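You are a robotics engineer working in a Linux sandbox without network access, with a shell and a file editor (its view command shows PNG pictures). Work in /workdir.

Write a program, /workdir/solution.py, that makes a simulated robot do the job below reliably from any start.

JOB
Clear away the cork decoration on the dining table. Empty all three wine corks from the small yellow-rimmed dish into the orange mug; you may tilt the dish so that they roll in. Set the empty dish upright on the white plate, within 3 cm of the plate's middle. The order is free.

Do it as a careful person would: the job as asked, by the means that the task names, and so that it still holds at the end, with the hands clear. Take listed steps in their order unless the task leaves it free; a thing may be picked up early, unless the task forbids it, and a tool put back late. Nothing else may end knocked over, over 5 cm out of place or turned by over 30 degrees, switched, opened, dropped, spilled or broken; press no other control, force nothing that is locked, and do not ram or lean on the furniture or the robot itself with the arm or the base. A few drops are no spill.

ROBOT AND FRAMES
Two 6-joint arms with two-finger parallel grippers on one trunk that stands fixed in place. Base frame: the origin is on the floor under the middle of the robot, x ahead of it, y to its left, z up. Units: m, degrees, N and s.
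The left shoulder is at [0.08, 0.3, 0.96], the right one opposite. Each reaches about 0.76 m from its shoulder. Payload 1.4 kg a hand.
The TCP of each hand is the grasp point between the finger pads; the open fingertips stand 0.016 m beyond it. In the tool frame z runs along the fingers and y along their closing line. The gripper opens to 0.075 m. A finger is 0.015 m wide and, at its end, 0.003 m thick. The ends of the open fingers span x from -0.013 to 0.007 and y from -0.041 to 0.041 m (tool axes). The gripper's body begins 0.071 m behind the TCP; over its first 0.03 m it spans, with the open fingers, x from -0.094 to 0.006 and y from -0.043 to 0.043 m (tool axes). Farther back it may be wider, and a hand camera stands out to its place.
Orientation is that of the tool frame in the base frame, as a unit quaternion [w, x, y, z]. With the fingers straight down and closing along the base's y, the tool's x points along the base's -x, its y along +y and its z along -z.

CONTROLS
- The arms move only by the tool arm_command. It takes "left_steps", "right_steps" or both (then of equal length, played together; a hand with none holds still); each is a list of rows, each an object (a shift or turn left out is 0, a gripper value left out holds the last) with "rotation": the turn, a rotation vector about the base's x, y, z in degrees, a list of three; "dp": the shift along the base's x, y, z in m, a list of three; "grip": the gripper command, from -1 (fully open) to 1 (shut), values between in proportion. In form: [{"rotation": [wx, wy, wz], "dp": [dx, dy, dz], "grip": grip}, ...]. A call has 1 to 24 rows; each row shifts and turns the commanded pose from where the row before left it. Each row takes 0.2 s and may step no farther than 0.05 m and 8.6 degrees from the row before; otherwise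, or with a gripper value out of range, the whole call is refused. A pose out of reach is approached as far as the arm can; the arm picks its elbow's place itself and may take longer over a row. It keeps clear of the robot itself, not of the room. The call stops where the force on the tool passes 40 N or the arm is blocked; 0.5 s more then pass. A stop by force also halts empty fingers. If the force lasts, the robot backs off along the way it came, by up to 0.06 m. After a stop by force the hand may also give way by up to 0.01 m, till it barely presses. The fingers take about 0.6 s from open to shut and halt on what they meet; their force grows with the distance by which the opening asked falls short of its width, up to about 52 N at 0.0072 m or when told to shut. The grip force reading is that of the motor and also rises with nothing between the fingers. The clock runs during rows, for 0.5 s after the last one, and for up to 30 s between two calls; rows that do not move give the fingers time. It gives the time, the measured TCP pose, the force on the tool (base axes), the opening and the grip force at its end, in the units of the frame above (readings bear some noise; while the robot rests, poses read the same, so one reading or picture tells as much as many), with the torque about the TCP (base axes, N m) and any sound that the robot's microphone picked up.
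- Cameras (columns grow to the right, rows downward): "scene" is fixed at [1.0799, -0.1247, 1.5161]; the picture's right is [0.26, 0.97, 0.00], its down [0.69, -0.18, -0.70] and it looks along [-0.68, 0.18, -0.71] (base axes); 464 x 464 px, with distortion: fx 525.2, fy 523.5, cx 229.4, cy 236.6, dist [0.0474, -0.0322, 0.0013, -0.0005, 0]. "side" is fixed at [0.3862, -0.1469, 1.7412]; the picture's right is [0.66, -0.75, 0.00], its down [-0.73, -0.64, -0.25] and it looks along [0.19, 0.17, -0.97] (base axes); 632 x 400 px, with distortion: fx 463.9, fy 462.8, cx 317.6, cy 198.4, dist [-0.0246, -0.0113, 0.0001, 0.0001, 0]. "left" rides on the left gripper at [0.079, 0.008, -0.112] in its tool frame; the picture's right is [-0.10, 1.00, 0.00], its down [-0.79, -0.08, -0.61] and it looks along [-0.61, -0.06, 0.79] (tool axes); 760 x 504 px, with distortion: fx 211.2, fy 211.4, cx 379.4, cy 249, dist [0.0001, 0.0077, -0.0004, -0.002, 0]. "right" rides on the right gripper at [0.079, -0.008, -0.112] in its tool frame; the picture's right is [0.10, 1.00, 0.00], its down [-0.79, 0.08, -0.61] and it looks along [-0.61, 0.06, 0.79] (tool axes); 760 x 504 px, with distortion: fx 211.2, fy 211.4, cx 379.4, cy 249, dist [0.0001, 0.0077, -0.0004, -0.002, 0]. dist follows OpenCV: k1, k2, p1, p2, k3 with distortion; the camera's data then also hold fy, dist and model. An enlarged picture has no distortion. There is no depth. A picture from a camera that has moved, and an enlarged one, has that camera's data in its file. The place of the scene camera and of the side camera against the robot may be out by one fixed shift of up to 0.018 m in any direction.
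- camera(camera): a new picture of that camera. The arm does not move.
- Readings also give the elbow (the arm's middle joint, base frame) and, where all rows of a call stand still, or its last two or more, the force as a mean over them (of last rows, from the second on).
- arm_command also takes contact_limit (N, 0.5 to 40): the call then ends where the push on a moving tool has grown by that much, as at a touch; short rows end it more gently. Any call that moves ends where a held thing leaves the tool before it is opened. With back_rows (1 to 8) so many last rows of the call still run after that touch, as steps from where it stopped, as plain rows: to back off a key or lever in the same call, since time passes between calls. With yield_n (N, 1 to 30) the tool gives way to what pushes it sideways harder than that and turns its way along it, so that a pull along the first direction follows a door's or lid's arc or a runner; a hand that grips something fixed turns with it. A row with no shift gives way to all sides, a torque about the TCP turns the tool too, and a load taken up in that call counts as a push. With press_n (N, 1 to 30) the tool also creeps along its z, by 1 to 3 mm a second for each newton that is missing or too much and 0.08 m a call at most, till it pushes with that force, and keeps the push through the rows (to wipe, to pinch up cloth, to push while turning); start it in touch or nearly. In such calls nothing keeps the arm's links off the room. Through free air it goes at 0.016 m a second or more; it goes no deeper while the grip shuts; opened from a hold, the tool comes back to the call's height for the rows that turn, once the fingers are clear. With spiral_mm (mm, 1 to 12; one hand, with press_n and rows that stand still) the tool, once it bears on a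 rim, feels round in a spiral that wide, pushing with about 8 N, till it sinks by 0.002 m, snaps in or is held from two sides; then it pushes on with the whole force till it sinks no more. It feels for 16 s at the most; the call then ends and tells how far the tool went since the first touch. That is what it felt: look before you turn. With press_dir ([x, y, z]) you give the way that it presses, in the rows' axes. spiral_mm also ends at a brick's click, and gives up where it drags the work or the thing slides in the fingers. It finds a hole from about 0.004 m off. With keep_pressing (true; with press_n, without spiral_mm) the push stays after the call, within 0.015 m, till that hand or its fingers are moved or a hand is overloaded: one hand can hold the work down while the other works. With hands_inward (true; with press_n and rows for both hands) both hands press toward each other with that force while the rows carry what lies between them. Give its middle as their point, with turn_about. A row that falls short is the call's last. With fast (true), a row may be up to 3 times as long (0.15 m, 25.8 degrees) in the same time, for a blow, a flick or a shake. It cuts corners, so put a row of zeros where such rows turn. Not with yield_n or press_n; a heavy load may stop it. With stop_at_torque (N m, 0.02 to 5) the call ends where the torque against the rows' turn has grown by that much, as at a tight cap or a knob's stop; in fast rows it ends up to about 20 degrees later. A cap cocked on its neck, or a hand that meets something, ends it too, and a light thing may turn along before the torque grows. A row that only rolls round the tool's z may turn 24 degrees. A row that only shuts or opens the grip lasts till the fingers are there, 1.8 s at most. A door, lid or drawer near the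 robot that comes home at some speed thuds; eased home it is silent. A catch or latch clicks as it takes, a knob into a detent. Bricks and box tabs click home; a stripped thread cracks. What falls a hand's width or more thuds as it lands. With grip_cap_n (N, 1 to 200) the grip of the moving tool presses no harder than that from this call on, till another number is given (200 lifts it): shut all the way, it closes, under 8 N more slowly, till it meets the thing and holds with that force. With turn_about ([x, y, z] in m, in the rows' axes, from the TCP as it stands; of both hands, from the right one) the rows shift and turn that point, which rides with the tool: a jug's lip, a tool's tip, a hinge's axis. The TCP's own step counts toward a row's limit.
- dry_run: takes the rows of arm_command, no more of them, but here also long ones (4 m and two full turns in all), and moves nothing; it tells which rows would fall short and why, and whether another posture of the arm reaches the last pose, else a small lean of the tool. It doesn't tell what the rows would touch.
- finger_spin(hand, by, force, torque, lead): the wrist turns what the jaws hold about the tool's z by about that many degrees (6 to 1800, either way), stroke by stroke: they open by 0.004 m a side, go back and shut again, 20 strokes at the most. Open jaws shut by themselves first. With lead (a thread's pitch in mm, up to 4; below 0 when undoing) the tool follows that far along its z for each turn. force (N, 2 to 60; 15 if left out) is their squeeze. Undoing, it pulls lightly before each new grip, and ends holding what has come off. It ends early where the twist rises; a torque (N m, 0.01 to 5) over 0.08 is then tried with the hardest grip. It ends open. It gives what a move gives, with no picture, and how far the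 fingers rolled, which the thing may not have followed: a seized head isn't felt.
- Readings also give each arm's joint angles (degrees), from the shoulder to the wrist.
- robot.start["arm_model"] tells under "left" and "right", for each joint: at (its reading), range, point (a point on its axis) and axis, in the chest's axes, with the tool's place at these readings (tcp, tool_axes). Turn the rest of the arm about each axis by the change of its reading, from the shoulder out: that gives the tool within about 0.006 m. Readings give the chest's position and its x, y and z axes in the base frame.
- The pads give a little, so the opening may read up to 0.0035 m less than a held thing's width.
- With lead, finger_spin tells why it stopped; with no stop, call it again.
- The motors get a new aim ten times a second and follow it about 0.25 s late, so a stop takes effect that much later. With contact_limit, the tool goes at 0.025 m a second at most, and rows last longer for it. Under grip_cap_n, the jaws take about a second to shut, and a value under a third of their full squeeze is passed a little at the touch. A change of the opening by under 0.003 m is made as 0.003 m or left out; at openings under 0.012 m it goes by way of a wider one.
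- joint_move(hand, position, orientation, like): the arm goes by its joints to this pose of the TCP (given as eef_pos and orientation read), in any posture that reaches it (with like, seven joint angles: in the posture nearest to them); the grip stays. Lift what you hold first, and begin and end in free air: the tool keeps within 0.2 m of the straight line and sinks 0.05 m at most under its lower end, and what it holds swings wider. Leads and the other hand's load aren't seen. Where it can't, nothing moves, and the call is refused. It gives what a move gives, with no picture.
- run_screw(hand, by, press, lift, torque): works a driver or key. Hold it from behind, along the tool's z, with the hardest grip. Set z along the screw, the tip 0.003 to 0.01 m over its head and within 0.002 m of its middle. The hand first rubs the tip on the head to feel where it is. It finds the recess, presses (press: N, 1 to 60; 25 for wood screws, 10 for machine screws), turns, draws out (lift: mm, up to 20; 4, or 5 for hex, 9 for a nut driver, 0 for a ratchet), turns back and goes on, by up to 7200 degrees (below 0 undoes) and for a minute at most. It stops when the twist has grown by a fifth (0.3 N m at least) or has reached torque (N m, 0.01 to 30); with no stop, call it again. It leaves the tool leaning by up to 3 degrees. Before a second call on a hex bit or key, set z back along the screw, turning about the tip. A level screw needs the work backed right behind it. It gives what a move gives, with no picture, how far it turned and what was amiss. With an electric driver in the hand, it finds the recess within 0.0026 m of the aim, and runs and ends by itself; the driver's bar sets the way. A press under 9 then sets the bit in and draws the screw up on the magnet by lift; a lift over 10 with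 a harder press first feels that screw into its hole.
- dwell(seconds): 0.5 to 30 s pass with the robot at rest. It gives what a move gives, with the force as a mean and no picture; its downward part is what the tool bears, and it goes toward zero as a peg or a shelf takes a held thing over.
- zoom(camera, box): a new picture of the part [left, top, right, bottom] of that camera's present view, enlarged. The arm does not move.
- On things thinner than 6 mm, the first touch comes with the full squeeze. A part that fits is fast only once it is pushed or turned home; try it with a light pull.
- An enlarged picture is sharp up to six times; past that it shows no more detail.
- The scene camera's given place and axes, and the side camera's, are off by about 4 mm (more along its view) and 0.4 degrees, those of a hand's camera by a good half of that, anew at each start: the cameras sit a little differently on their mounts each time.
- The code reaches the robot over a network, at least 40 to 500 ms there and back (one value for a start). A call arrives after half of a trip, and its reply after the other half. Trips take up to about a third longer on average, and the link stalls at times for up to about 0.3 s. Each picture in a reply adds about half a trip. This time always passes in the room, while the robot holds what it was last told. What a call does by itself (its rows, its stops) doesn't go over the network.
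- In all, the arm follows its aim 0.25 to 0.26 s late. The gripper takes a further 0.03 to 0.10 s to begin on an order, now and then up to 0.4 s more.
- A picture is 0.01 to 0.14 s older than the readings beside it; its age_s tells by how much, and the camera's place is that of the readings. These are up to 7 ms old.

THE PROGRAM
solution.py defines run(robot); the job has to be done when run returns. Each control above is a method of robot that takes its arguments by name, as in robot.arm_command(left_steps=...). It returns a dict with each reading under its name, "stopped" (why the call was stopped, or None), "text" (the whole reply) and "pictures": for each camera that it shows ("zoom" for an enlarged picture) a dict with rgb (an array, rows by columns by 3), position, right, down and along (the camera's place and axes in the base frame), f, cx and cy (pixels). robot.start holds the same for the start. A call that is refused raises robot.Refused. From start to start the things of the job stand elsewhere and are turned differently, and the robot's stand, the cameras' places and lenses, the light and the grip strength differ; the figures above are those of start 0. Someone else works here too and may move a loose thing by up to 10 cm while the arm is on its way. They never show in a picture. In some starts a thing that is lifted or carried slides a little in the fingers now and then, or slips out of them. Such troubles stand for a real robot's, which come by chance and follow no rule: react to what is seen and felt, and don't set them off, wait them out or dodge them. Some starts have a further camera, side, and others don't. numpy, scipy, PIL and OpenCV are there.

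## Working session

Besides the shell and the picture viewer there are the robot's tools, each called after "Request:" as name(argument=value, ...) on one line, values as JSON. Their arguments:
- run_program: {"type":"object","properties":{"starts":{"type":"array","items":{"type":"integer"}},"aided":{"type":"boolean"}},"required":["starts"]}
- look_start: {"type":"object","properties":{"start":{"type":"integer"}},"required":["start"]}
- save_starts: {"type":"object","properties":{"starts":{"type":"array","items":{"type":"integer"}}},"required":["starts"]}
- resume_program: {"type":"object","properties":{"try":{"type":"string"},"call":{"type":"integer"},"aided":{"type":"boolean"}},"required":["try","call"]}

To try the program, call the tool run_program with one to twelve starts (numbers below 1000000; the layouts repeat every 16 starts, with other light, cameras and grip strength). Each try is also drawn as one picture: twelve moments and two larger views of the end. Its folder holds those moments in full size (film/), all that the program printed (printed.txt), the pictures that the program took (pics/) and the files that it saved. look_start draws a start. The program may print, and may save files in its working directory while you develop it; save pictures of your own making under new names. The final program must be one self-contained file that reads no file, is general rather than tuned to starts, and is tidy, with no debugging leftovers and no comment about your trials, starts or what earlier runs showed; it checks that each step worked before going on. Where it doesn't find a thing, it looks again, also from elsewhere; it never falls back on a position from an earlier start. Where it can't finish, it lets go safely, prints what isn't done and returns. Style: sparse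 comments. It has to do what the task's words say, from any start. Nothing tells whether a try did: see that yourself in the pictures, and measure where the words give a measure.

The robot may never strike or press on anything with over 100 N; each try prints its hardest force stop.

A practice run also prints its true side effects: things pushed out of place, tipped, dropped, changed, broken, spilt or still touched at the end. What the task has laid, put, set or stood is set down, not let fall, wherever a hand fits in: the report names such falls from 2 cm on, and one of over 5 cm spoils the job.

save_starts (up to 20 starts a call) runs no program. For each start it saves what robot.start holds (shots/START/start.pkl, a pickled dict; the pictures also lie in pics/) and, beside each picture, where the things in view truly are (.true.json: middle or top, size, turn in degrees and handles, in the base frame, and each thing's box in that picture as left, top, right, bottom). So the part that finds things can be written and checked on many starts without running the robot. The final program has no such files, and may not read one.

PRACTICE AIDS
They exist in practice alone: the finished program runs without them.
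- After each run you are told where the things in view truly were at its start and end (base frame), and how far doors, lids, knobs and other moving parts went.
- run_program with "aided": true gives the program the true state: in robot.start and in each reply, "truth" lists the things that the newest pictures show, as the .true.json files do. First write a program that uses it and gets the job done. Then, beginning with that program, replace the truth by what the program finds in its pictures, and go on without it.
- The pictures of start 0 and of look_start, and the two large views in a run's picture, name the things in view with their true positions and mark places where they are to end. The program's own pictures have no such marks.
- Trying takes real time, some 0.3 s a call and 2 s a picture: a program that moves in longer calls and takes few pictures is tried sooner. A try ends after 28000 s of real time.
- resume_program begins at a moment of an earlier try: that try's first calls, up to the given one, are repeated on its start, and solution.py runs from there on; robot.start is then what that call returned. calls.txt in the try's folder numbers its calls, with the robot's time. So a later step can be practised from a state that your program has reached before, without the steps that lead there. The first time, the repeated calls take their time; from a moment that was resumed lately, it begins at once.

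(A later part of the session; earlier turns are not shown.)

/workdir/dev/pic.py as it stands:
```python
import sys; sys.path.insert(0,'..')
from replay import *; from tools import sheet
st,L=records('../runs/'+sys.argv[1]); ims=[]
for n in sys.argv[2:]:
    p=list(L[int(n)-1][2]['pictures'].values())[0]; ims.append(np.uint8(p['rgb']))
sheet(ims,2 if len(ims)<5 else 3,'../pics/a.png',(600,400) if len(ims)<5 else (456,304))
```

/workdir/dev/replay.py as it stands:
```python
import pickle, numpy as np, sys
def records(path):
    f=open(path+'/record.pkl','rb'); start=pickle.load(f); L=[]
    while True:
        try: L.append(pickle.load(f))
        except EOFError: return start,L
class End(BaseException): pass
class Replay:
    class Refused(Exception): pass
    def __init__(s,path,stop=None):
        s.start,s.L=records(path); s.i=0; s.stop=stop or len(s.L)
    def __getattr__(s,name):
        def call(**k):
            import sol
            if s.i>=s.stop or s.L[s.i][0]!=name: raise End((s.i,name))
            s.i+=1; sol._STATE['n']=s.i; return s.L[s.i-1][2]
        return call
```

```bash
cd /workdir; grep -E " corks|plan|shut|release|SETB|STOP|stray|align cork|FAULT|DONE|locate|moved" runs/013_start55/log.txt | cut -c1-230 | head -40; sed -n '/^5[0-9] plan/,/shut/p' runs/013_start55/log.txt | tail -14 | cut -c1-160
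```

```text
6 locate scene dish [0.5024 0.0969 0.7467]
7 locate scene mug [0.4640 -0.0239 0.7467]
8 locate scene plate [0.6375 0.2573 0.7467]
8 locate scene glass [0.4700 0.2980 0.7467]
15 corks 4 0.0053 (([0.4966 0.1005 0.7638] [0.6956 -0.7179 -0.0279]) ([0.5175 0.1110 0.7674] [-0.6890 0.7247 0.0112]) ([0.5196 0.0800 0.7818] [-0.5822 0.5750 0.5748]))
15 plan left -2.7 [0.5174 0.0811 0.7883] 0.0390 [-27.9 52.1 59.9 48.0 -0.7987 24.6]
37 shut 0.0222
42 FAULT 0.7809 [0.4620 -0.0213 0.8898]
42 SETBACK injected slip
43 SETBACK the cork has slipped out
46 locate scene dish [0.5020 0.0973 0.7467]
53 corks 4 0.0065 (([0.4922 0.0976 0.7635] [-0.6739 0.7385 0.0230]) ([0.5095 0.1126 0.7657] [-0.6734 0.7299 0.1173]))
53 plan left -6.5 [0.4912 0.0965 0.7703] 0.0560 [-24.5 57.3 52.9 66.3 -11.6 -66.4]
74 shut 0.0417
89 SETBACK the mug is not where it was
92 locate scene dish [0.4945 0.1015 0.7467]
97 locate right mug [0.4620 -0.0234 0.7467]
108 SETBACK the mug is not where it was
116 locate right mug [0.4614 -0.0236 0.7467]
129 SETBACK the mug is not where it was
150 SETBACK the cork could not be brought to the mug
185 SETBACK not found: dish
213 SETBACK not found: dish
241 SETBACK not found: dish
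269 SETBACK not found: dish
297 SETBACK not found: dish
325 SETBACK not found: dish
353 SETBACK not found: dish
381 SETBACK not found: dish
409 SETBACK not found: dish
437 SETBACK not found: dish
465 SETBACK not found: dish
493 SETBACK not found: dish
521 SETBACK not found: dish
549 SETBACK not found: dish
549 DONE 0 False
59   go left [0.4844 0.0921 0.8253] off [-2.0 1.09 -1.22] [0.5172 0.6527 0.3902]
60   go left [0.4887 0.0898 0.8205] off [2.3 -1.21 4.6] [-0.1033 -0.5624 0.1564]
61   go left [0.4852 0.0910 0.8117] off [-1.16 -0.0126 -1.6] [0.2656 0.0862 0.0768]
62   go left [0.4882 0.0901 0.8094] off [1.8 -0.9126 0.9328] [-0.0300 -0.4106 0.0647]
63   go left [0.4848 0.0919 0.8038] off [-1.6 0.8874 -2.6] [-0.0199 0.2379 -0.1799]
66 register left [-0.0165 2.6 0.2533] [-16.1 10.2 0.7134] {dish:0.81 mug:0.47 plate:0.36}
67   go left [0.4856 0.0923 0.7936] off [-2.6 -0.7598 2.0] [-0.0218 0.2688 -0.2658]
68   go left [0.4902 0.0950 0.7830] off [0.8269 0.6104 -0.3509] [0.1156 0.1818 -0.0100]
69   go left [0.4934 0.0936 0.7805] off [3.2 -1.8 3.3] [-0.3012 -0.3476 0.0353]
70   go left [0.4931 0.0935 0.7799] off [2.6 -2.1 4.1] [-0.4413 -0.9047 -0.0816]
71   go left [0.4932 0.0937 0.7796] off [2.7 -2.0 4.1] [-0.4495 -0.9091 0.0250]
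72   go left [0.4933 0.0936 0.7790] off [2.8 -2.1 3.7] [-0.2601 -0.4535 0.0288]
73   go left [0.4926 0.0945 0.7781] off [2.0 -1.24 3.1] [-0.2601 -0.4535 0.0288]
74 shut 0.0417
```

View /workdir/runs/013_start55/film.png

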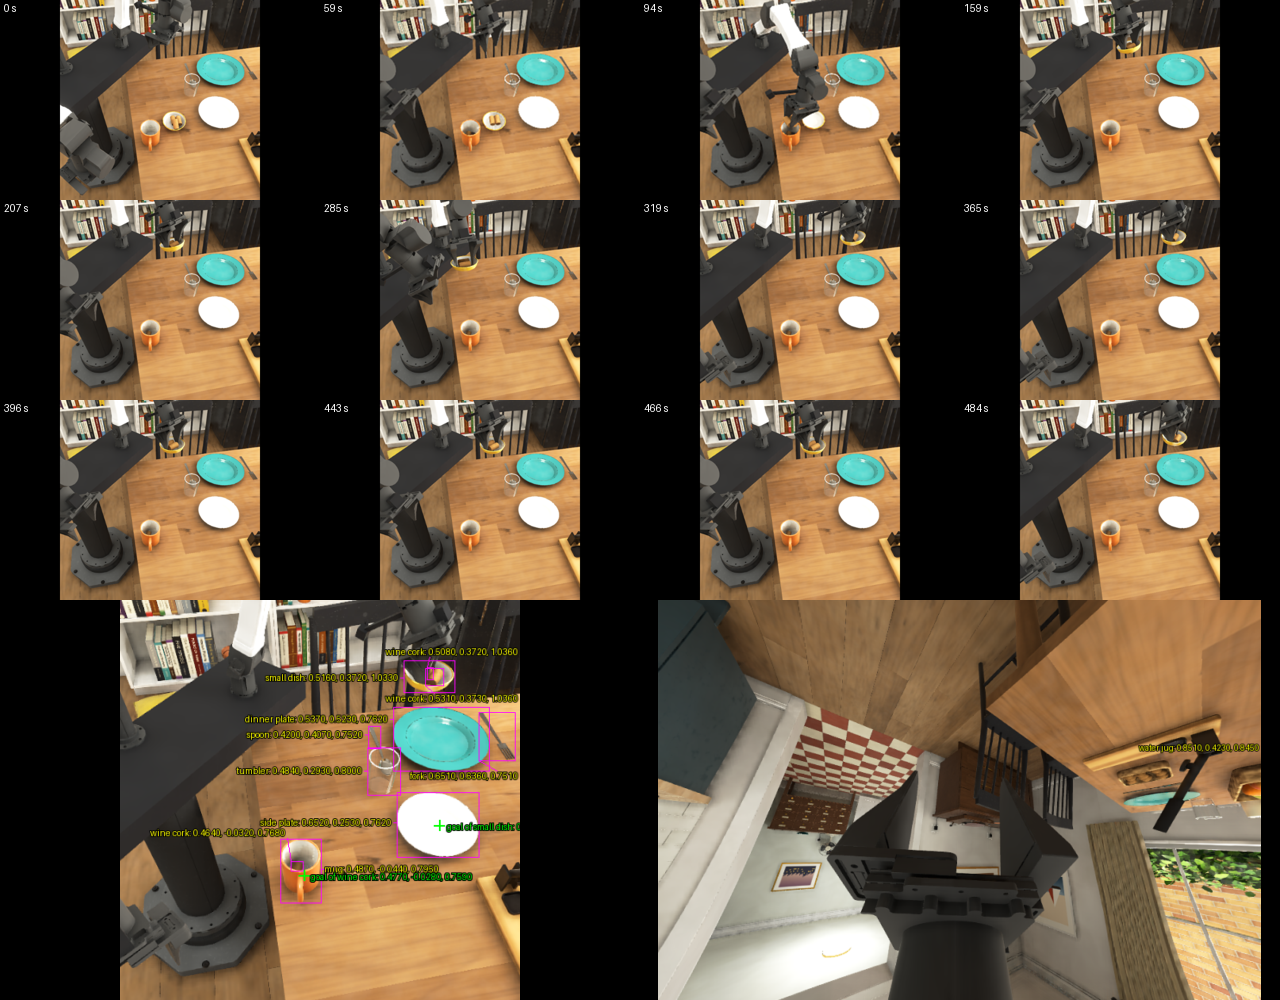

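```bash
cd /workdir/dev; sed -n '/^74 shut/,/^150/p' ../runs/013_start55/log.txt | grep -v "  go" | cut -c1-170; python3 pic.py 013_start55 81 89 90 108
```

```text
74 shut 0.0417
75 drop -3.1 [0.4584 -0.0304 0.8639] [-29.5 47.1 57.2 63.3 17.2 -95.7] 0.0417
81 register left [-0.0165 2.6 0.2533] [-15.8 10.5 -0.0469] {}
89 register left [-0.0165 2.6 0.2533] [-15.8 10.5 -0.0469] {}
89 SETBACK the mug is not where it was
92 locate scene dish [0.4945 0.1015 0.7467]
96 register right [-0.5474 2.9 -3.8] [-15.1 1.23 -13.0] {dish:0.64 plate:0.50}
97 locate right mug [0.4620 -0.0234 0.7467]
98 register left [-0.0165 2.6 0.2533] [-15.8 10.5 -0.0469] {}
98 observe (dish plate glass mug) 1
98 drop -3.0 [0.4565 -0.0300 0.8639] [-29.6 46.7 57.9 63.0 17.2 -95.7] 0.0417
102 register left [-0.0165 2.6 0.2533] [-15.8 10.5 -0.0469] {}
108 register left [-0.0165 2.6 0.2533] [-15.8 10.5 -0.0469] {}
108 SETBACK the mug is not where it was
115 register right [-0.4177 2.9 -3.8] [-14.4 2.3 -15.1] {dish:0.61 plate:0.49}
116 locate right mug [0.4614 -0.0236 0.7467]
117 register left [-0.0165 2.6 0.2533] [-15.8 10.5 -0.0469] {}
117 observe (dish plate glass mug) 1
117 drop -3.0 [0.4559 -0.0301 0.8639] [-29.6 46.6 58.1 62.9 17.2 -95.7] 0.0417
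121 register left [-0.0165 2.6 0.2533] [-15.8 10.5 -0.0469] {}
129 register left [-0.0165 2.6 0.2533] [-15.8 10.5 -0.0469] {}
129 SETBACK the mug is not where it was
136 register right [-0.5638 3.0 -3.8] [-14.7 1.7 -12.8] {dish:0.57 plate:0.36}
137 register left [-0.0165 2.6 0.2533] [-15.8 10.5 -0.0469] {}
137 observe (dish plate glass mug) 1
150 SETBACK the cork could not be brought to the mugTraceback (most recent call last):
  File "/workdir/dev/pic.py", line 5, in <module>
    p=list(L[int(n)-1][2]['pictures'].values())[0]; ims.append(np.uint8(p['rgb']))
      ~~~~~~~~~~~~~~~~~~~~~~~~~~~~~~~~~~~~~~~~~^^^
IndexError: list index out of range
```

View /workdir/pics/a.png

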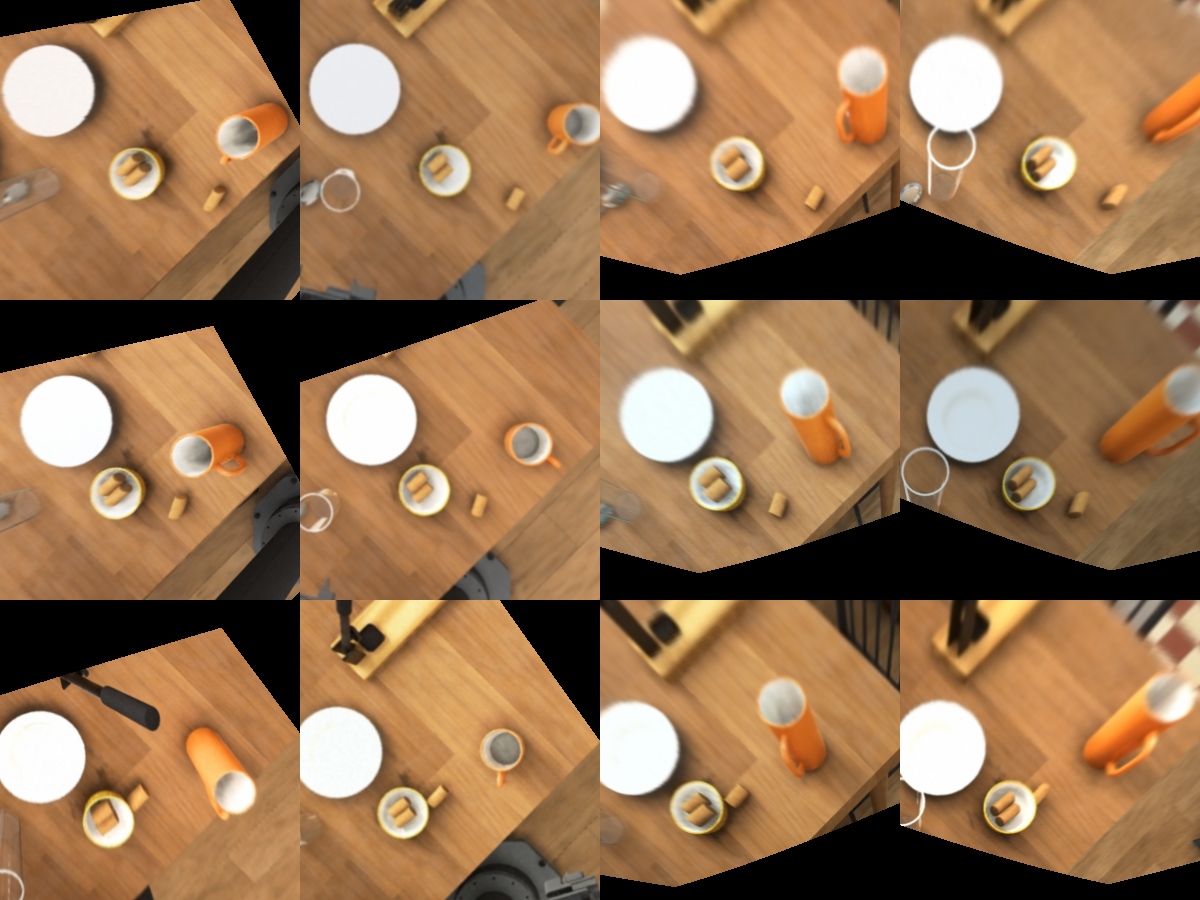

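```bash
cd /workdir/dev; ls; cat build.sh; wc -l p*_*.py wrap.py; cat p1_head.py p2_view.py
```

```text
__pycache__
base.py
body.py
build.sh
cal1.py
cal2.py
cal3.py
final.py
g1.py
p1_head.py
p2_view.py
p3_corks.py
p4_plan.py
p5_hand.py
p6_job.py
pic.py
replay.py
sol.py
stray.pkl
stray_data.py
t_cork.py
t_dbl.py
t_first.py
t_h.py
t_lag.py
t_lag2.py
t_map.py
t_plan.py
t_plan2.py
t_r1.py
t_second.py
t_sil.py
t_stray.py
t_top.py
t_wb.py
v0.py
wrap.py
x1.py
cd /workdir/dev
cat p[0-9]_*.py > body.py
cat body.py wrap.py > sol.py; echo "NO_SIDE = ${NO_SIDE:-False}" >> sol.py; echo "FAULT = \"${FAULT:-}\"" >> sol.py
grep -v '#D$' body.py > final.py
[ "$1" = dev ] && cp sol.py ../solution.py
[ "$1" = final ] && cp final.py ../solution.py
true
   64 p1_head.py
  234 p2_view.py
  276 p3_corks.py
  383 p4_plan.py
  160 p5_hand.py
  405 p6_job.py
   72 wrap.py
 1594 total
"""Move the corks one by one from the dish into the mug, then set the dish on the plate."""
from copy import copy
from dataclasses import dataclass
from itertools import combinations, islice, product

import cv2
import numpy as np
from scipy.ndimage import map_coordinates
from scipy.optimize import least_squares
from scipy.spatial.transform import Rotation

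UP = np.array([0.0, 0.0, 1.0])
USUAL_TABLE_HEIGHT = 0.75
CORKS = 3
CORK_RADIUS, CORK_HALF = 0.0115, 0.021
# Radius and height of the circle where each thing's white face ends.
RIMS = {"dish": (0.0464, 0.027), "mug": (0.035, 0.09), "plate": (0.09, 0.021), "glass": (0.034, 0.1)}

# Faces of the dish and the plate: distance from the axis, height over the table.
BOWL_INNER = np.array([[0, 0.006], [0.022, 0.0065], [0.03, 0.01], [0.036, 0.0145], [0.042, 0.0215], [0.0464, 0.028]])
BOWL_OUTER = np.array([[0, 0], [0.024, 0], [0.032, 0.0055], [0.039, 0.012], [0.045, 0.02], [0.05, 0.028]])
PLATE_TOP = np.array([[0, 0.005], [0.048, 0.006], [0.058, 0.018], [0.09, 0.023]])


def unit(v):
    v = np.asarray(v, float)
    return v / np.maximum(np.linalg.norm(v, axis=-1, keepdims=True), 1e-12)


def norm(v):
    return np.linalg.norm(v, axis=-1)


def turn(degrees):
    return Rotation.from_rotvec(degrees, degrees=True).as_matrix()


def turn_of(matrix):
    return Rotation.from_matrix(matrix).as_rotvec(degrees=True)


def grid(*axes):
    return np.stack(np.meshgrid(*axes, indexing="ij"), -1).reshape(-1, len(axes))


def across(axis):
    """Two unit vectors square to the axis and to each other."""
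    helper = np.where(np.abs(axis[..., 2:]) < 0.9, UP, [1.0, 0.0, 0.0])
    first = unit(np.cross(helper, axis))
    return first, np.cross(axis, first)


def circle(radius, count=72, axis=UP):
    angle = np.arange(count)[:, None] * 2 * np.pi / count
    first, second = across(axis)
    return radius * (np.cos(angle) * first + np.sin(angle) * second)


def tipping(axis, onto):
    """The smallest turn that takes one unit vector to another."""
    normal = np.cross(axis, onto)
    return turn(unit(normal) * np.degrees(np.arctan2(norm(normal), axis @ onto)))


# ---------------------------------------------------------------- pictures

class View:
    """A picture with its camera; place and axes can be corrected."""

    def __init__(self, picture):
        self.place = np.array(picture["position"], float)
        axes = np.array([picture["right"], picture["down"], picture["along"]], float).T
        self.axes = Rotation.from_matrix(axes).as_matrix()
        self.focal = np.array([picture["f"], picture.get("fy", picture["f"])], float)
        self.centre = np.array([picture["cx"], picture["cy"]], float)
        self.dist = np.array(picture.get("dist", np.zeros(5)), float)
        self.rgb = cv2.GaussianBlur(np.asarray(picture["rgb"], np.float32), (0, 0), 0.8)
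        self.size = np.array(self.rgb.shape[1::-1])
        red, green, self.blue = np.moveaxis(self.rgb, 2, 0)
        self.colour = red - 1.6 * self.blue
        self.tint = (red - self.blue) / (red + self.blue + 20)
        self.yellow = (green - self.blue) / np.maximum(red - self.blue, 20)
        self.white = (np.clip((0.26 - np.abs(self.tint)) / 0.12, 0, 1)
                      * np.clip((self.blue - 45) / 35, 0, 1))

    def project(self, points, place=None, axes=None):
        local = (points - (self.place if place is None else place)) @ (self.axes if axes is None else axes)
        flat = np.clip(local[..., :2] / np.maximum(local[..., 2:], 1e-3), -2.5, 2.5)
        if self.dist.any():
            k1, k2, p1, p2, k3 = self.dist
            x, y = flat[..., 0], flat[..., 1]
            r2 = x * x + y * y
            gain = 1 + r2 * (k1 + r2 * (k2 + r2 * k3))
            flat = np.stack([x * gain + 2 * p1 * x * y + p2 * (r2 + 2 * x * x),
                             y * gain + p1 * (r2 + 2 * y * y) + 2 * p2 * x * y], -1)
        return flat * self.focal + self.centre

    def shows(self, pixels, border=0):
        return ((pixels >= border) & (pixels <= self.size - 1 - border)).all(-1)

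    def scale(self, point):
        """Pixels per metre at a point."""
        return self.focal[0] / max((point - self.place) @ self.axes[:, 2], 0.02)

    @staticmethod
    def sample(image, pixels, outside=0.0):
        return map_coordinates(image, [pixels[..., 1], pixels[..., 0]], order=1, cval=outside)


def outward(outline):
    tangent = np.roll(outline, -1, -2) - np.roll(outline, 1, -2)
    normal = unit(np.stack([tangent[..., 1], -tangent[..., 0]], -1))
    return normal * np.sign(((outline - outline.mean(-2, keepdims=True)) * normal).sum((-2, -1), keepdims=True))


def rim_edges(view, outline, reach):
    """Where white turns to colour near an outline: points, normals and which were found."""
    normal = outward(outline)
    steps = np.arange(-reach - 3, reach + 3.01, 0.5)
    pixels = outline[:, None] + steps[None, :, None] * normal[:, None]
    colour, tint, white = (view.sample(image, pixels, np.nan) for image in (view.colour, view.tint, view.white))
    rise = np.zeros_like(colour)
    rise[:, 6:-6] = ((colour[:, 8:-4] - colour[:, 4:-8])
                     * (np.maximum(white[:, :-12], white[:, 2:-10]) > 0.6)
                     * (np.maximum(tint[:, 12:], tint[:, 9:-3]) > 0.17))
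    rise = np.nan_to_num(rise)
    best = np.clip((rise * (1 - 0.3 * np.abs(steps) / (reach + 3))).argmax(1), 1, len(steps) - 2)
    before, peak, after = (rise[np.arange(len(best)), best + k] for k in (-1, 0, 1))
    shift = np.clip(0.5 * (before - after) / np.minimum(before - 2 * peak + after, -1e-6), -0.5, 0.5)
    return outline + (steps[best] + 0.5 * shift)[:, None] * normal, normal, peak > 16


def rim_score(view, rings):
    """How much each ring looks like the end of a white face, from 0 to 1."""
    outline = view.project(rings)
    normal = outward(outline) * max(1.6, 0.002 * view.scale(rings.mean((0, 1))))
    inner = view.sample(view.white, outline - 1.3 * normal)
    outer = view.sample(np.clip(view.tint / 0.3, 0, 1), outline + 0.9 * normal)
    return (inner * outer).mean(1)


def rim_map(view, name, middle, half):
    """Level centres around a point and how much each looks like the middle of this rim."""
    radius, pitch = RIMS[name][0], 0.002
    pad = int(radius / pitch) + 5
    side = np.arange(-int(half / pitch) - pad, int(half / pitch) + pad + 1) * pitch
    points = middle + grid(side, side, [0.0]).reshape(len(side), len(side), 3)
    pixels = view.project(points)

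    def ring(image, offset):
        flat = view.sample(image, pixels)
        for i, j, _ in np.round(circle(radius + offset, 40) / pitch).astype(int) + pad:
            yield flat[i:i + len(side) - 2 * pad, j:j + len(side) - 2 * pad]

    if name == "glass":
        sides = zip(ring(view.tint, -0.006), ring(view.tint, 0), ring(view.tint, 0.006), ring(view.blue, 0))
        marks = (np.clip((np.minimum(a, c) - b) / 0.08, 0, 1) * (light > 90) for a, b, c, light in sides)
    else:
        marks = map(np.multiply, ring(view.white, -0.005), ring(np.clip(view.tint / 0.3, 0, 1), 0.003))
    return points[pad:-pad, pad:-pad].reshape(-1, 3), sum(marks).ravel() / 40


def seek_rim(view, name, guess, span):
    """The centre within span of the guess, across the line of sight, that fits the picture best."""
    sight = unit(guess - view.place)
    basis = np.array([*across(sight), sight])
    best, score = guess, 0.0
    for span, step in ((span, max(0.003, span / 22)), (0.005, 0.001)):
        side = np.arange(-span, span + 1e-6, step)
        offsets = grid(side, side, np.array([-0.05, 0, 0.05]) * min(norm(guess - view.place), 0.25))
        centres = best + offsets[norm(offsets[:, :2]) <= span + 1e-6] @ basis
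        scores = rim_score(view, centres[:, None] + circle(RIMS[name][0], 40))
        best, score = centres[scores.argmax()], scores.max()
    return best, score


@dataclass
class Rim:
    centre: np.ndarray
    normal: np.ndarray
    share: float = 0.0


def fit_rim(views, name, guess, slack, normal=UP, sway=0.01):
    """A rim's pose, and the share of it that agrees with the best of the pictures."""
    ring, tilts = circle(RIMS[name][0], 72, normal), np.array(across(normal))
    prior, state = np.r_[[slack] * 3, sway, sway], np.zeros(5)
    noises = [max(0.5, 0.0003 * view.scale(guess)) for view in views]

    def outlines(x):
        return [view.project(guess + x[:3] + ring @ turn(x[3:] @ tilts).T) for view in views]

    def misfits(x):
        return [((outline - points) * normals).sum(1)[found] / noise
                for outline, (points, normals, found), noise in zip(outlines(x), edges, noises)]

    for reach in (0.004, 0.002, 0.0012):
        edges = [rim_edges(view, outline, max(2.0, reach * view.scale(guess)))
                 for view, outline in zip(views, outlines(state))]
        if sum(found.sum() for _, _, found in edges) < 12:
            return Rim(guess, normal)
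        state = least_squares(lambda x: np.concatenate(misfits(x) + [x / prior]), state,
                              loss="cauchy", x_scale=prior).x
    share = max((np.abs(misfit) < 1.8).sum() for misfit in misfits(state)) / len(ring)
    return Rim(guess + state[:3], turn(state[3:] @ tilts) @ normal, share)


def right_colour(view, name, centre):
    """Tells the dish's yellow band from the mug's orange one."""
    band = view.project(centre + circle(RIMS[name][0] + 0.0018))
    coloured = view.sample(view.tint, band) > 0.1
    if name == "plate" or not coloured.any():
        return True
    yellow = np.median(view.sample(view.yellow, band)[coloured])
    return yellow > 0.53 if name == "dish" else yellow < 0.66


def find_rim(view, name, middle, half):
    """The centre of a thing's rim near a level square, or None."""
    centres, scores = rim_map(view, name, middle, half)
    if name == "glass":
        return centres[scores.argmax()] if scores.max() > 0.6 else None
    while scores.max() > 0.35:
        peak = centres[scores.argmax()]
        scores = np.where(norm(centres - peak) > 0.03, scores, 0)
        rim = fit_rim([view], name, peak, 0.02)
        if rim.share > 0.5 and abs(rim.centre[2] - peak[2]) < 0.035 and right_colour(view, name, rim.centre):
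            return rim.centre
    return None


def handle_marks(view, foot, directions):
    """For each direction: above 0 if the picture shows the mug's handle there, below 0 if it shows none."""
    loop = np.array([[0.053, 0.076], [0.066, 0.072], [0.07, 0.058], [0.07, 0.04], [0.066, 0.026], [0.053, 0.022]])
    points = foot + loop[:, :1] * directions[:, None] + loop[:, 1:] * UP
    sight = unit(points - view.place)
    line = points + np.linspace(-0.12, 0.12, 41)[:, None, None, None] * sight
    pixels = view.project(points)
    free = (BODIES["mug"].distance(line - foot).min(0) > 0.003) & view.shows(pixels)
    tint = view.sample(view.tint, pixels)
    free &= (tint > 0.12) | (view.sample(view.blue, pixels) > 140)
    if not free.any():
        return np.zeros(len(directions))
    orange = np.clip((tint - np.median(tint[free])) / 0.12, 0, 1) * (view.sample(view.yellow, pixels) < 0.62)
    return ((orange - 0.5) * free).mean(1)


def match_rims(view, rims, pivot, slack, twist):
    """The turn about the pivot and the shift of a camera that lay the rims, one by one, on the picture.

    Returns both and the share of each matched rim that agrees. The view itself stays as it is.
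    """
    view = copy(view)
    place, axes = view.place, view.axes
    prior = np.r_[[twist] * 3, [slack] * 3]
    state, spread = np.zeros(6), np.diag(prior ** 2)
    seen, shares = {}, {}

    def pose(x):
        spin = turn(x[:3])
        return pivot + x[3:] + spin @ (place - pivot), spin @ axes

    def misfits(x):
        camera = pose(x)
        return [((view.project(ring, *camera) - points) * normal).sum(1) / noise
                for ring, points, normal, noise in seen.values()]

    for name, centre in rims.items():
        ring = centre + circle(RIMS[name][0])
        if view.shows(view.project(ring)).mean() < 0.4 or unit(place - centre)[2] < 0.2:
            continue
        lever = np.c_[np.radians(np.cross(np.eye(3), centre - pivot).T), np.eye(3)]
        span = 0.004 + 2.6 * np.sqrt(np.linalg.eigvalsh(lever @ spread @ lever.T).max())
        apparent, score = seek_rim(view, name, centre, span)
        if score < 0.25 or not right_colour(view, name, apparent):
            continue
        outline = view.project(ring - centre + apparent)
        trial, scale = state, view.scale(centre)
        noise = max(0.5, 0.0004 * scale)
        for attempt, reach in enumerate((0.004, 0.003, 0.0015)):
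            points, normal, found = rim_edges(view, outline, max(2.0, reach * scale))
            seen[name] = ring[found], points[found], normal[found], noise
            for loss in ("soft_l1", "cauchy")[min(attempt, 1):]:
                fit = least_squares(lambda x: np.r_[np.concatenate(misfits(x)), x / prior], trial,
                                    loss=loss, x_scale=prior)
                trial = fit.x
            outline = view.project(ring, *pose(trial))
        agree = {key: (np.abs(m) < 1.6).sum() / len(ring) for key, m in zip(seen, misfits(trial))}
        if (agree[name] < 0.36 or np.abs(trial / prior).max() > 3.5
                or any(agree[key] < 0.8 * shares[key] for key in shares)):
            del seen[name]
            continue
        state, shares = trial, agree
        spread = np.linalg.inv(fit.jac.T @ fit.jac / 9 + np.diag(prior ** -2.0))
        view.place, view.axes = pose(state)
    return turn(state[:3]), state[3:], shares
```

```bash
cd /workdir/dev; cat p3_corks.py
```

```text
# ---------------------------------------------------------------- corks

@dataclass
class Cork:
    centre: np.ndarray
    axis: np.ndarray

    def distance(self, points):
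        """Signed distance of points from the cork's surface."""
        offset = points - self.centre
        along = offset @ self.axis
        radial = np.sqrt(np.maximum((offset * offset).sum(-1) - along ** 2, 0))
        return corner_distance(radial - CORK_RADIUS, np.abs(along) - CORK_HALF)

    def surface(self):
        ring = circle(CORK_RADIUS, 10, self.axis)
        return np.vstack([self.centre + ring + s * self.axis for s in np.linspace(-CORK_HALF, CORK_HALF, 5)])


def corner_distance(a, b):
    return np.hypot(np.maximum(a, 0), np.maximum(b, 0)) + np.minimum(np.maximum(a, b), 0)


class Silhouette:
    """What one camera sees through a level window: cork, no cork, or nothing known."""

    PITCH = 0.0008

    def __init__(self, view, middle, half):
        self.eye, self.middle, self.half = view.place.copy(), middle, half
        side = np.arange(-half, half + 1e-9, self.PITCH)
        self.points = middle + grid(side, side, [0.0]).reshape(len(side), len(side), 3)
        self.pixels = view.project(self.points)
        self.known = view.shows(self.pixels)
        self.cork = np.zeros_like(self.known)

    def room(self, points):
        """How far the sight line to each point is from any that shows no cork; below 0 on those."""
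        clear = (self.known & ~self.cork).astype(np.uint8)
        field = cv2.distanceTransform(1 - clear, cv2.DIST_L2, 5) - cv2.distanceTransform(clear, cv2.DIST_L2, 5)
        reach = (self.middle[2] - self.eye[2]) / (points[..., 2:] - self.eye[2])
        cells = ((self.eye + (points - self.eye) * reach - self.middle)[..., :2] + self.half) / self.PITCH
        room = map_coordinates(np.minimum(field, 40), [cells[..., 0], cells[..., 1]], order=1, cval=40)
        return room * self.PITCH / reach[..., 0]

    def rays(self, mask):
        direction = unit(self.points[mask] - self.eye)
        return np.c_[direction, np.cross(direction, self.eye)]

    def sparse(self, every):
        mask = np.zeros_like(self.known)
        mask[::every, ::every] = True
        mask &= self.known
        return self.rays(mask), self.cork[mask]

    def border(self):
        """Rays on both sides of the corks' outline."""
        near = [cv2.dilate(m.astype(np.uint8), cv2.getStructuringElement(cv2.MORPH_CROSS, (3, 3))) > 0
                for m in (self.known & self.cork, self.known & ~self.cork)]
        return self.rays(near[0] & near[1] & self.known)


def ray_gap(rays, centres, axes):
    """By how much each ray misses each cork; below 0 for a hit. Rays are direction and moment."""
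    direction, moment = rays[:, :3], rays[:, 3:]
    cos = axes @ direction.T
    sin = np.sqrt(np.maximum(1 - cos ** 2, 1e-6))
    side = (axes @ moment.T - np.cross(centres, axes) @ direction.T) / sin
    along = (axes @ np.cross(moment, direction).T - (centres * axes).sum(1)[:, None]
             + (centres @ direction.T) * cos) / sin
    arc = np.sqrt(np.maximum(CORK_RADIUS ** 2 - side ** 2, 1e-7))
    slope = np.minimum(np.abs(cos * side) / arc, 3)
    end = (np.abs(along) - CORK_HALF * sin - np.abs(cos) * arc) / np.sqrt(1 + slope ** 2)
    return corner_distance(np.abs(side) - CORK_RADIUS, end)


def cork_axes(steepest):
    axes = [[np.cos(a) * np.cos(e), np.sin(a) * np.cos(e), np.sin(e)]
            for e in np.radians(np.arange(0, steepest + 1, 15))
            for a in np.linspace(0, 2 * np.pi if e else np.pi, max(1, int(24 * np.cos(e))) if e else 15, False)]
    return np.array(axes)


def possible_corks(silhouettes, centres, axes, floor):
    """The poses, out of all given centres and axes, that stay within every silhouette and over the floor."""
    def room(points):
        return np.min([s.room(points) for s in silhouettes] + [points[..., 2] - floor(points)], 0)

    centres = centres[room(centres) > CORK_RADIUS - 0.003]
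    centres, axes = np.repeat(centres, len(axes), 0), np.tile(axes, (len(centres), 1))
    for sign in (1, -1):
        keep = room(centres + sign * (CORK_HALF - 0.005) * axes) > 0.002
        centres, axes = centres[keep], axes[keep]
    first, second = across(axes)
    excess = np.zeros(len(centres))
    for sign, angle in product((1, -1), np.arange(6) * np.pi / 3):
        edge = centres + sign * CORK_HALF * axes + CORK_RADIUS * (np.cos(angle) * first + np.sin(angle) * second)
        excess += np.minimum(room(edge), 0) ** 2
        keep = excess < 0.009 ** 2
        centres, axes, first, second, excess = (a[keep] for a in (centres, axes, first, second, excess))
    return centres, axes


def refine_corks(corks, silhouettes, floor):
    """Fit the corks to the outlines; returns them and the misfit as a share of the cork area."""
    border = np.vstack([s.border() for s in silhouettes])
    rays, is_cork = (np.concatenate(part) for part in zip(*(s.sparse(3) for s in silhouettes)))
    border, sign = border[::2], np.where(is_cork, 1, -1)
    start = np.array([c.centre for c in corks])
    axes = np.array([c.axis for c in corks])
    first, second = across(axes)

    def unpack(x):
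        x = x.reshape(-1, 5)
        return start + x[:, :3], unit(axes + (x[:, 3:4] * first + x[:, 4:] * second) / CORK_HALF)

    def misfit(x):
        centres, directions = unpack(x)
        ends = np.stack([centres + s * (CORK_HALF - 0.006) * directions for s in (-1, -0.5, 0, 0.5, 1)], 1)
        parts = [ray_gap(border, centres, directions).min(0),
                 np.maximum(sign * ray_gap(rays, centres, directions).min(0), 0),
                 np.minimum(ends[..., 2] - floor(ends) - CORK_RADIUS + 0.002, 0).ravel() * 3, 0.1 * x]
        for i in range(len(corks)):
            gaps = Cork(centres[i], directions[i]).distance(np.delete(ends[:, 1:4], i, 0))
            parts.append(3 * np.minimum(gaps - CORK_RADIUS + 0.001, 0).ravel())
        return np.concatenate(parts)

    fit = least_squares(misfit, np.zeros(5 * len(corks)), loss="soft_l1", f_scale=0.0007, x_scale=0.001,
                        max_nfev=25, ftol=1e-3, gtol=None)
    centres, axes = unpack(fit.x)
    wrong = np.clip(sign * ray_gap(rays, centres, axes).min(0) / 0.0015, 0, 1).sum()
    return [Cork(*pose) for pose in zip(centres, axes)], wrong / max(is_cork.sum(), 1)


def fit_corks(silhouettes, centres, axes, floor, most):
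    """The fewest corks that explain the silhouettes, and the share left unexplained."""
    rays, is_cork = (np.concatenate(part) for part in zip(*(s.sparse(4) for s in silhouettes)))
    if is_cork.sum() < 14 * len(silhouettes):
        return [], 0.0
    centres, axes = possible_corks(silhouettes, centres, axes, floor)
    if not len(centres):
        return [], 1.0
    random = np.random.default_rng(0)
    pick = random.permutation(len(centres))[:16000]
    centres, axes = centres[pick], axes[pick]
    hits = np.vstack([ray_gap(rays, centres[i:i + 500], axes[i:i + 500]) < 0 for i in range(0, len(pick), 500)])
    cover, cost = hits[:, is_cork].astype(np.float32), hits[:, ~is_cork].sum(1)
    cores = np.stack([centres + s * (CORK_HALF - CORK_RADIUS) * axes for s in (-1, 0, 1)], 1)

    def gains(others):
        gain = cover @ (1 - cover[others].max(0, initial=0)) - cost
        for i in others:
            gap = Cork(centres[i], axes[i]).distance(cores).min(1)
            gain = gain - 5e3 * np.maximum(CORK_RADIUS - 0.003 - gap, 0)
        return gain

    best = [], 1.0
    for count in range(1, most + 1):
        sets = {}
        for _ in range(1 if count == 1 else 24):
            chosen = list(random.integers(len(centres), size=count - 1))
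            for _ in range(3 * count):
                others = chosen[len(chosen) + 1 - count:]
                gain = gains(others)
                chosen = others + [int(gain.argmax())]
            sets[tuple(sorted(chosen))] = gain.max() + cover[others].max(0, initial=0).sum() - cost[others].sum()
        ranked = sorted(sets, key=sets.get, reverse=True)
        if count < most and sets[ranked[0]] < 0.7 * is_cork.sum():
            continue
        fits = [refine_corks([Cork(centres[i], axes[i]) for i in chosen], silhouettes, floor) for chosen in ranked[:4]]
        fit = min(fits, key=lambda f: f[1])
        if fit[1] < 0.7 * best[1]:
            best = fit
        if best[1] < 0.04:
            break
    return best


def dish_silhouette(view, dish, hidden):
    """The corks against the dish's white inside; None where the dish is not in clear view."""
    radius = RIMS["dish"][0]
    seen = Silhouette(view, dish, radius)
    reach = norm(seen.points - dish)
    seen.known &= (reach < radius - max(0.0012, 2 / view.scale(dish))) & ~hidden(seen.eye, seen.points)
    tint, blue = view.sample(view.tint, seen.pixels), view.sample(view.blue, seen.pixels)
    gripper = np.uint8((tint < 0.12) & (blue < 0.4 * np.percentile(blue, 95)))
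    gripper = cv2.morphologyEx(gripper, cv2.MORPH_OPEN, np.ones((4, 4), np.uint8))
    seen.known &= cv2.dilate(gripper, np.ones((9, 9), np.uint8)) == 0
    if seen.known.sum() < 0.6 * (reach < radius).sum():
        return None
    white = np.percentile(tint[seen.known], 25)
    cork = seen.known & (tint > white + 0.14)
    seen.cork = cv2.morphologyEx(cork.astype(np.uint8), cv2.MORPH_OPEN, np.ones((3, 3), np.uint8)) > 0
    return seen


def corks_in_dish(silhouettes, dish):
    """The corks in the dish and the misfit; a picture that contradicts the others is left out."""
    table = dish[2] - RIMS["dish"][1]
    side = np.arange(-0.04, 0.0401, 0.0025)
    offsets = grid(side, side, np.arange(0.0175, 0.05, 0.003))
    centres = offsets[norm(offsets[:, :2]) < 0.041] + [dish[0], dish[1], table]

    def floor(points):
        return table + np.interp(norm(points[..., :2] - dish[:2]), *BOWL_INNER.T) - 0.001

    fits = [fit_corks(silhouettes, centres, cork_axes(90), floor, CORKS)]
    if fits[0][1] > 0.05 and len(silhouettes) > 2:
        fits += [fit_corks(some, centres, cork_axes(90), floor, CORKS)
                 for some in combinations(silhouettes, len(silhouettes) - 1)]
    return min(fits, key=lambda fit: fit[1])


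class Outlines:
    """How well one picture shows a cork's outline in any pose, whatever lies behind it."""

    ARC, STRAIGHT = np.radians([25, 70, 110, 155]), np.linspace(0.8, -0.8, 5) * CORK_HALF
    HALF = np.array([[CORK_RADIUS * np.cos(a), CORK_RADIUS * np.sin(a), CORK_HALF] for a in ARC]
                    + [[-CORK_RADIUS, 0, s] for s in STRAIGHT])
    POINTS = np.vstack([HALF, -HALF])
    TANGENTS = np.array(2 * ([[-np.sin(a), np.cos(a), 0] for a in ARC] + [[0, 0, 1]] * len(STRAIGHT)))

    def __init__(self, view, near, blur):
        self.view, width = view, blur * view.scale(near)
        light = np.log(cv2.GaussianBlur(view.rgb[..., 1], (0, 0), max(width, 0.3)) + 10)
        self.slope = np.stack(np.gradient(light)[::-1], -1) * max(width, 0.8)
        self.brown = (view.tint > 0.2) & (view.yellow > 0.36) & (view.yellow < 0.75)

    def at(self, image, pixels):
        column, row = np.moveaxis(np.clip(np.rint(pixels), 0, self.view.size - 1).astype(int), -1, 0)
        return image[row, column]

    def score(self, centres, axes):
        sight = unit(centres - self.view.place)
        side = unit(np.cross(axes, sight) + 1e-6)
        bulge = np.cross(side, axes)
        bulge *= -np.sign((bulge * sight).sum(1) * (axes * sight).sum(1) + 1e-9)[:, None]
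        basis = np.stack([side, bulge, axes], 1)
        pixels = self.view.project(centres[:, None] + self.POINTS @ basis)
        tangent = unit(self.view.project(centres[:, None] + (self.POINTS + 0.002 * self.TANGENTS) @ basis) - pixels)
        slope = self.at(self.slope, pixels)
        edge = np.abs((slope * tangent[..., ::-1]) @ [1, -1]) - np.abs((slope * tangent).sum(-1))
        brown = self.at(self.brown, 0.5 * (pixels + pixels.mean(1, keepdims=True))).mean(1)
        return np.clip(edge / 0.05, 0, 1).mean(1) * brown ** 2 * self.view.shows(pixels).mean(1)


def agreement(outlines, centres, axes):
    """The mean score of cork poses over all pictures but the worst, if there are more than two."""
    scores = np.sort([picture.score(centres, axes) for picture in outlines], 0)
    return scores[int(len(outlines) > 2):].mean(0)


def seek_cork(outlines, cork, span):
    """Shift a cork on its level and turn it about the vertical till it fits best; returns it and its score."""
    steps = grid(*[np.linspace(-1, 1, 9)] * 2, np.linspace(-1, 1, 5))
    for reach, angle in ((span, 16), (span / 3, 6)):
        centres, axes = cork.centre + steps * [reach, reach, 0], turn(steps[:, 2:] * angle * UP) @ cork.axis
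        scores = agreement(outlines, centres, axes)
        cork = Cork(centres[scores.argmax()], axes[scores.argmax()])
    return cork, scores.max()


def new_corks(views, first_views, ground):
    """Lying or standing corks on these points of the ground that the pictures suggest and the first ones don't."""
    now, first = ([Outlines(view, ground.mean(0), 0.002) for view in group] for group in (views, first_views))
    poses = [(CORK_RADIUS * UP, axis) for axis in circle(1, 20)[:10]] + [(CORK_HALF * UP, UP)]
    scores = np.array([agreement(now, ground + rise, np.tile(axis, (len(ground), 1))) for rise, axis in poses])
    while scores.max() > 0.45:
        pose, place = np.unravel_index(scores.argmax(), scores.shape)
        cork, score = seek_cork(now, Cork(ground[place] + poses[pose][0], poses[pose][1]), 0.003)
        log("  likely", cork.centre, scores.max(), score, seek_cork(first, cork, 0.004)[1])  #D
        if score > seek_cork(first, cork, 0.004)[1] + 0.2:
            yield cork
        scores[:, norm(ground - ground[place]) < 0.02] = 0
```

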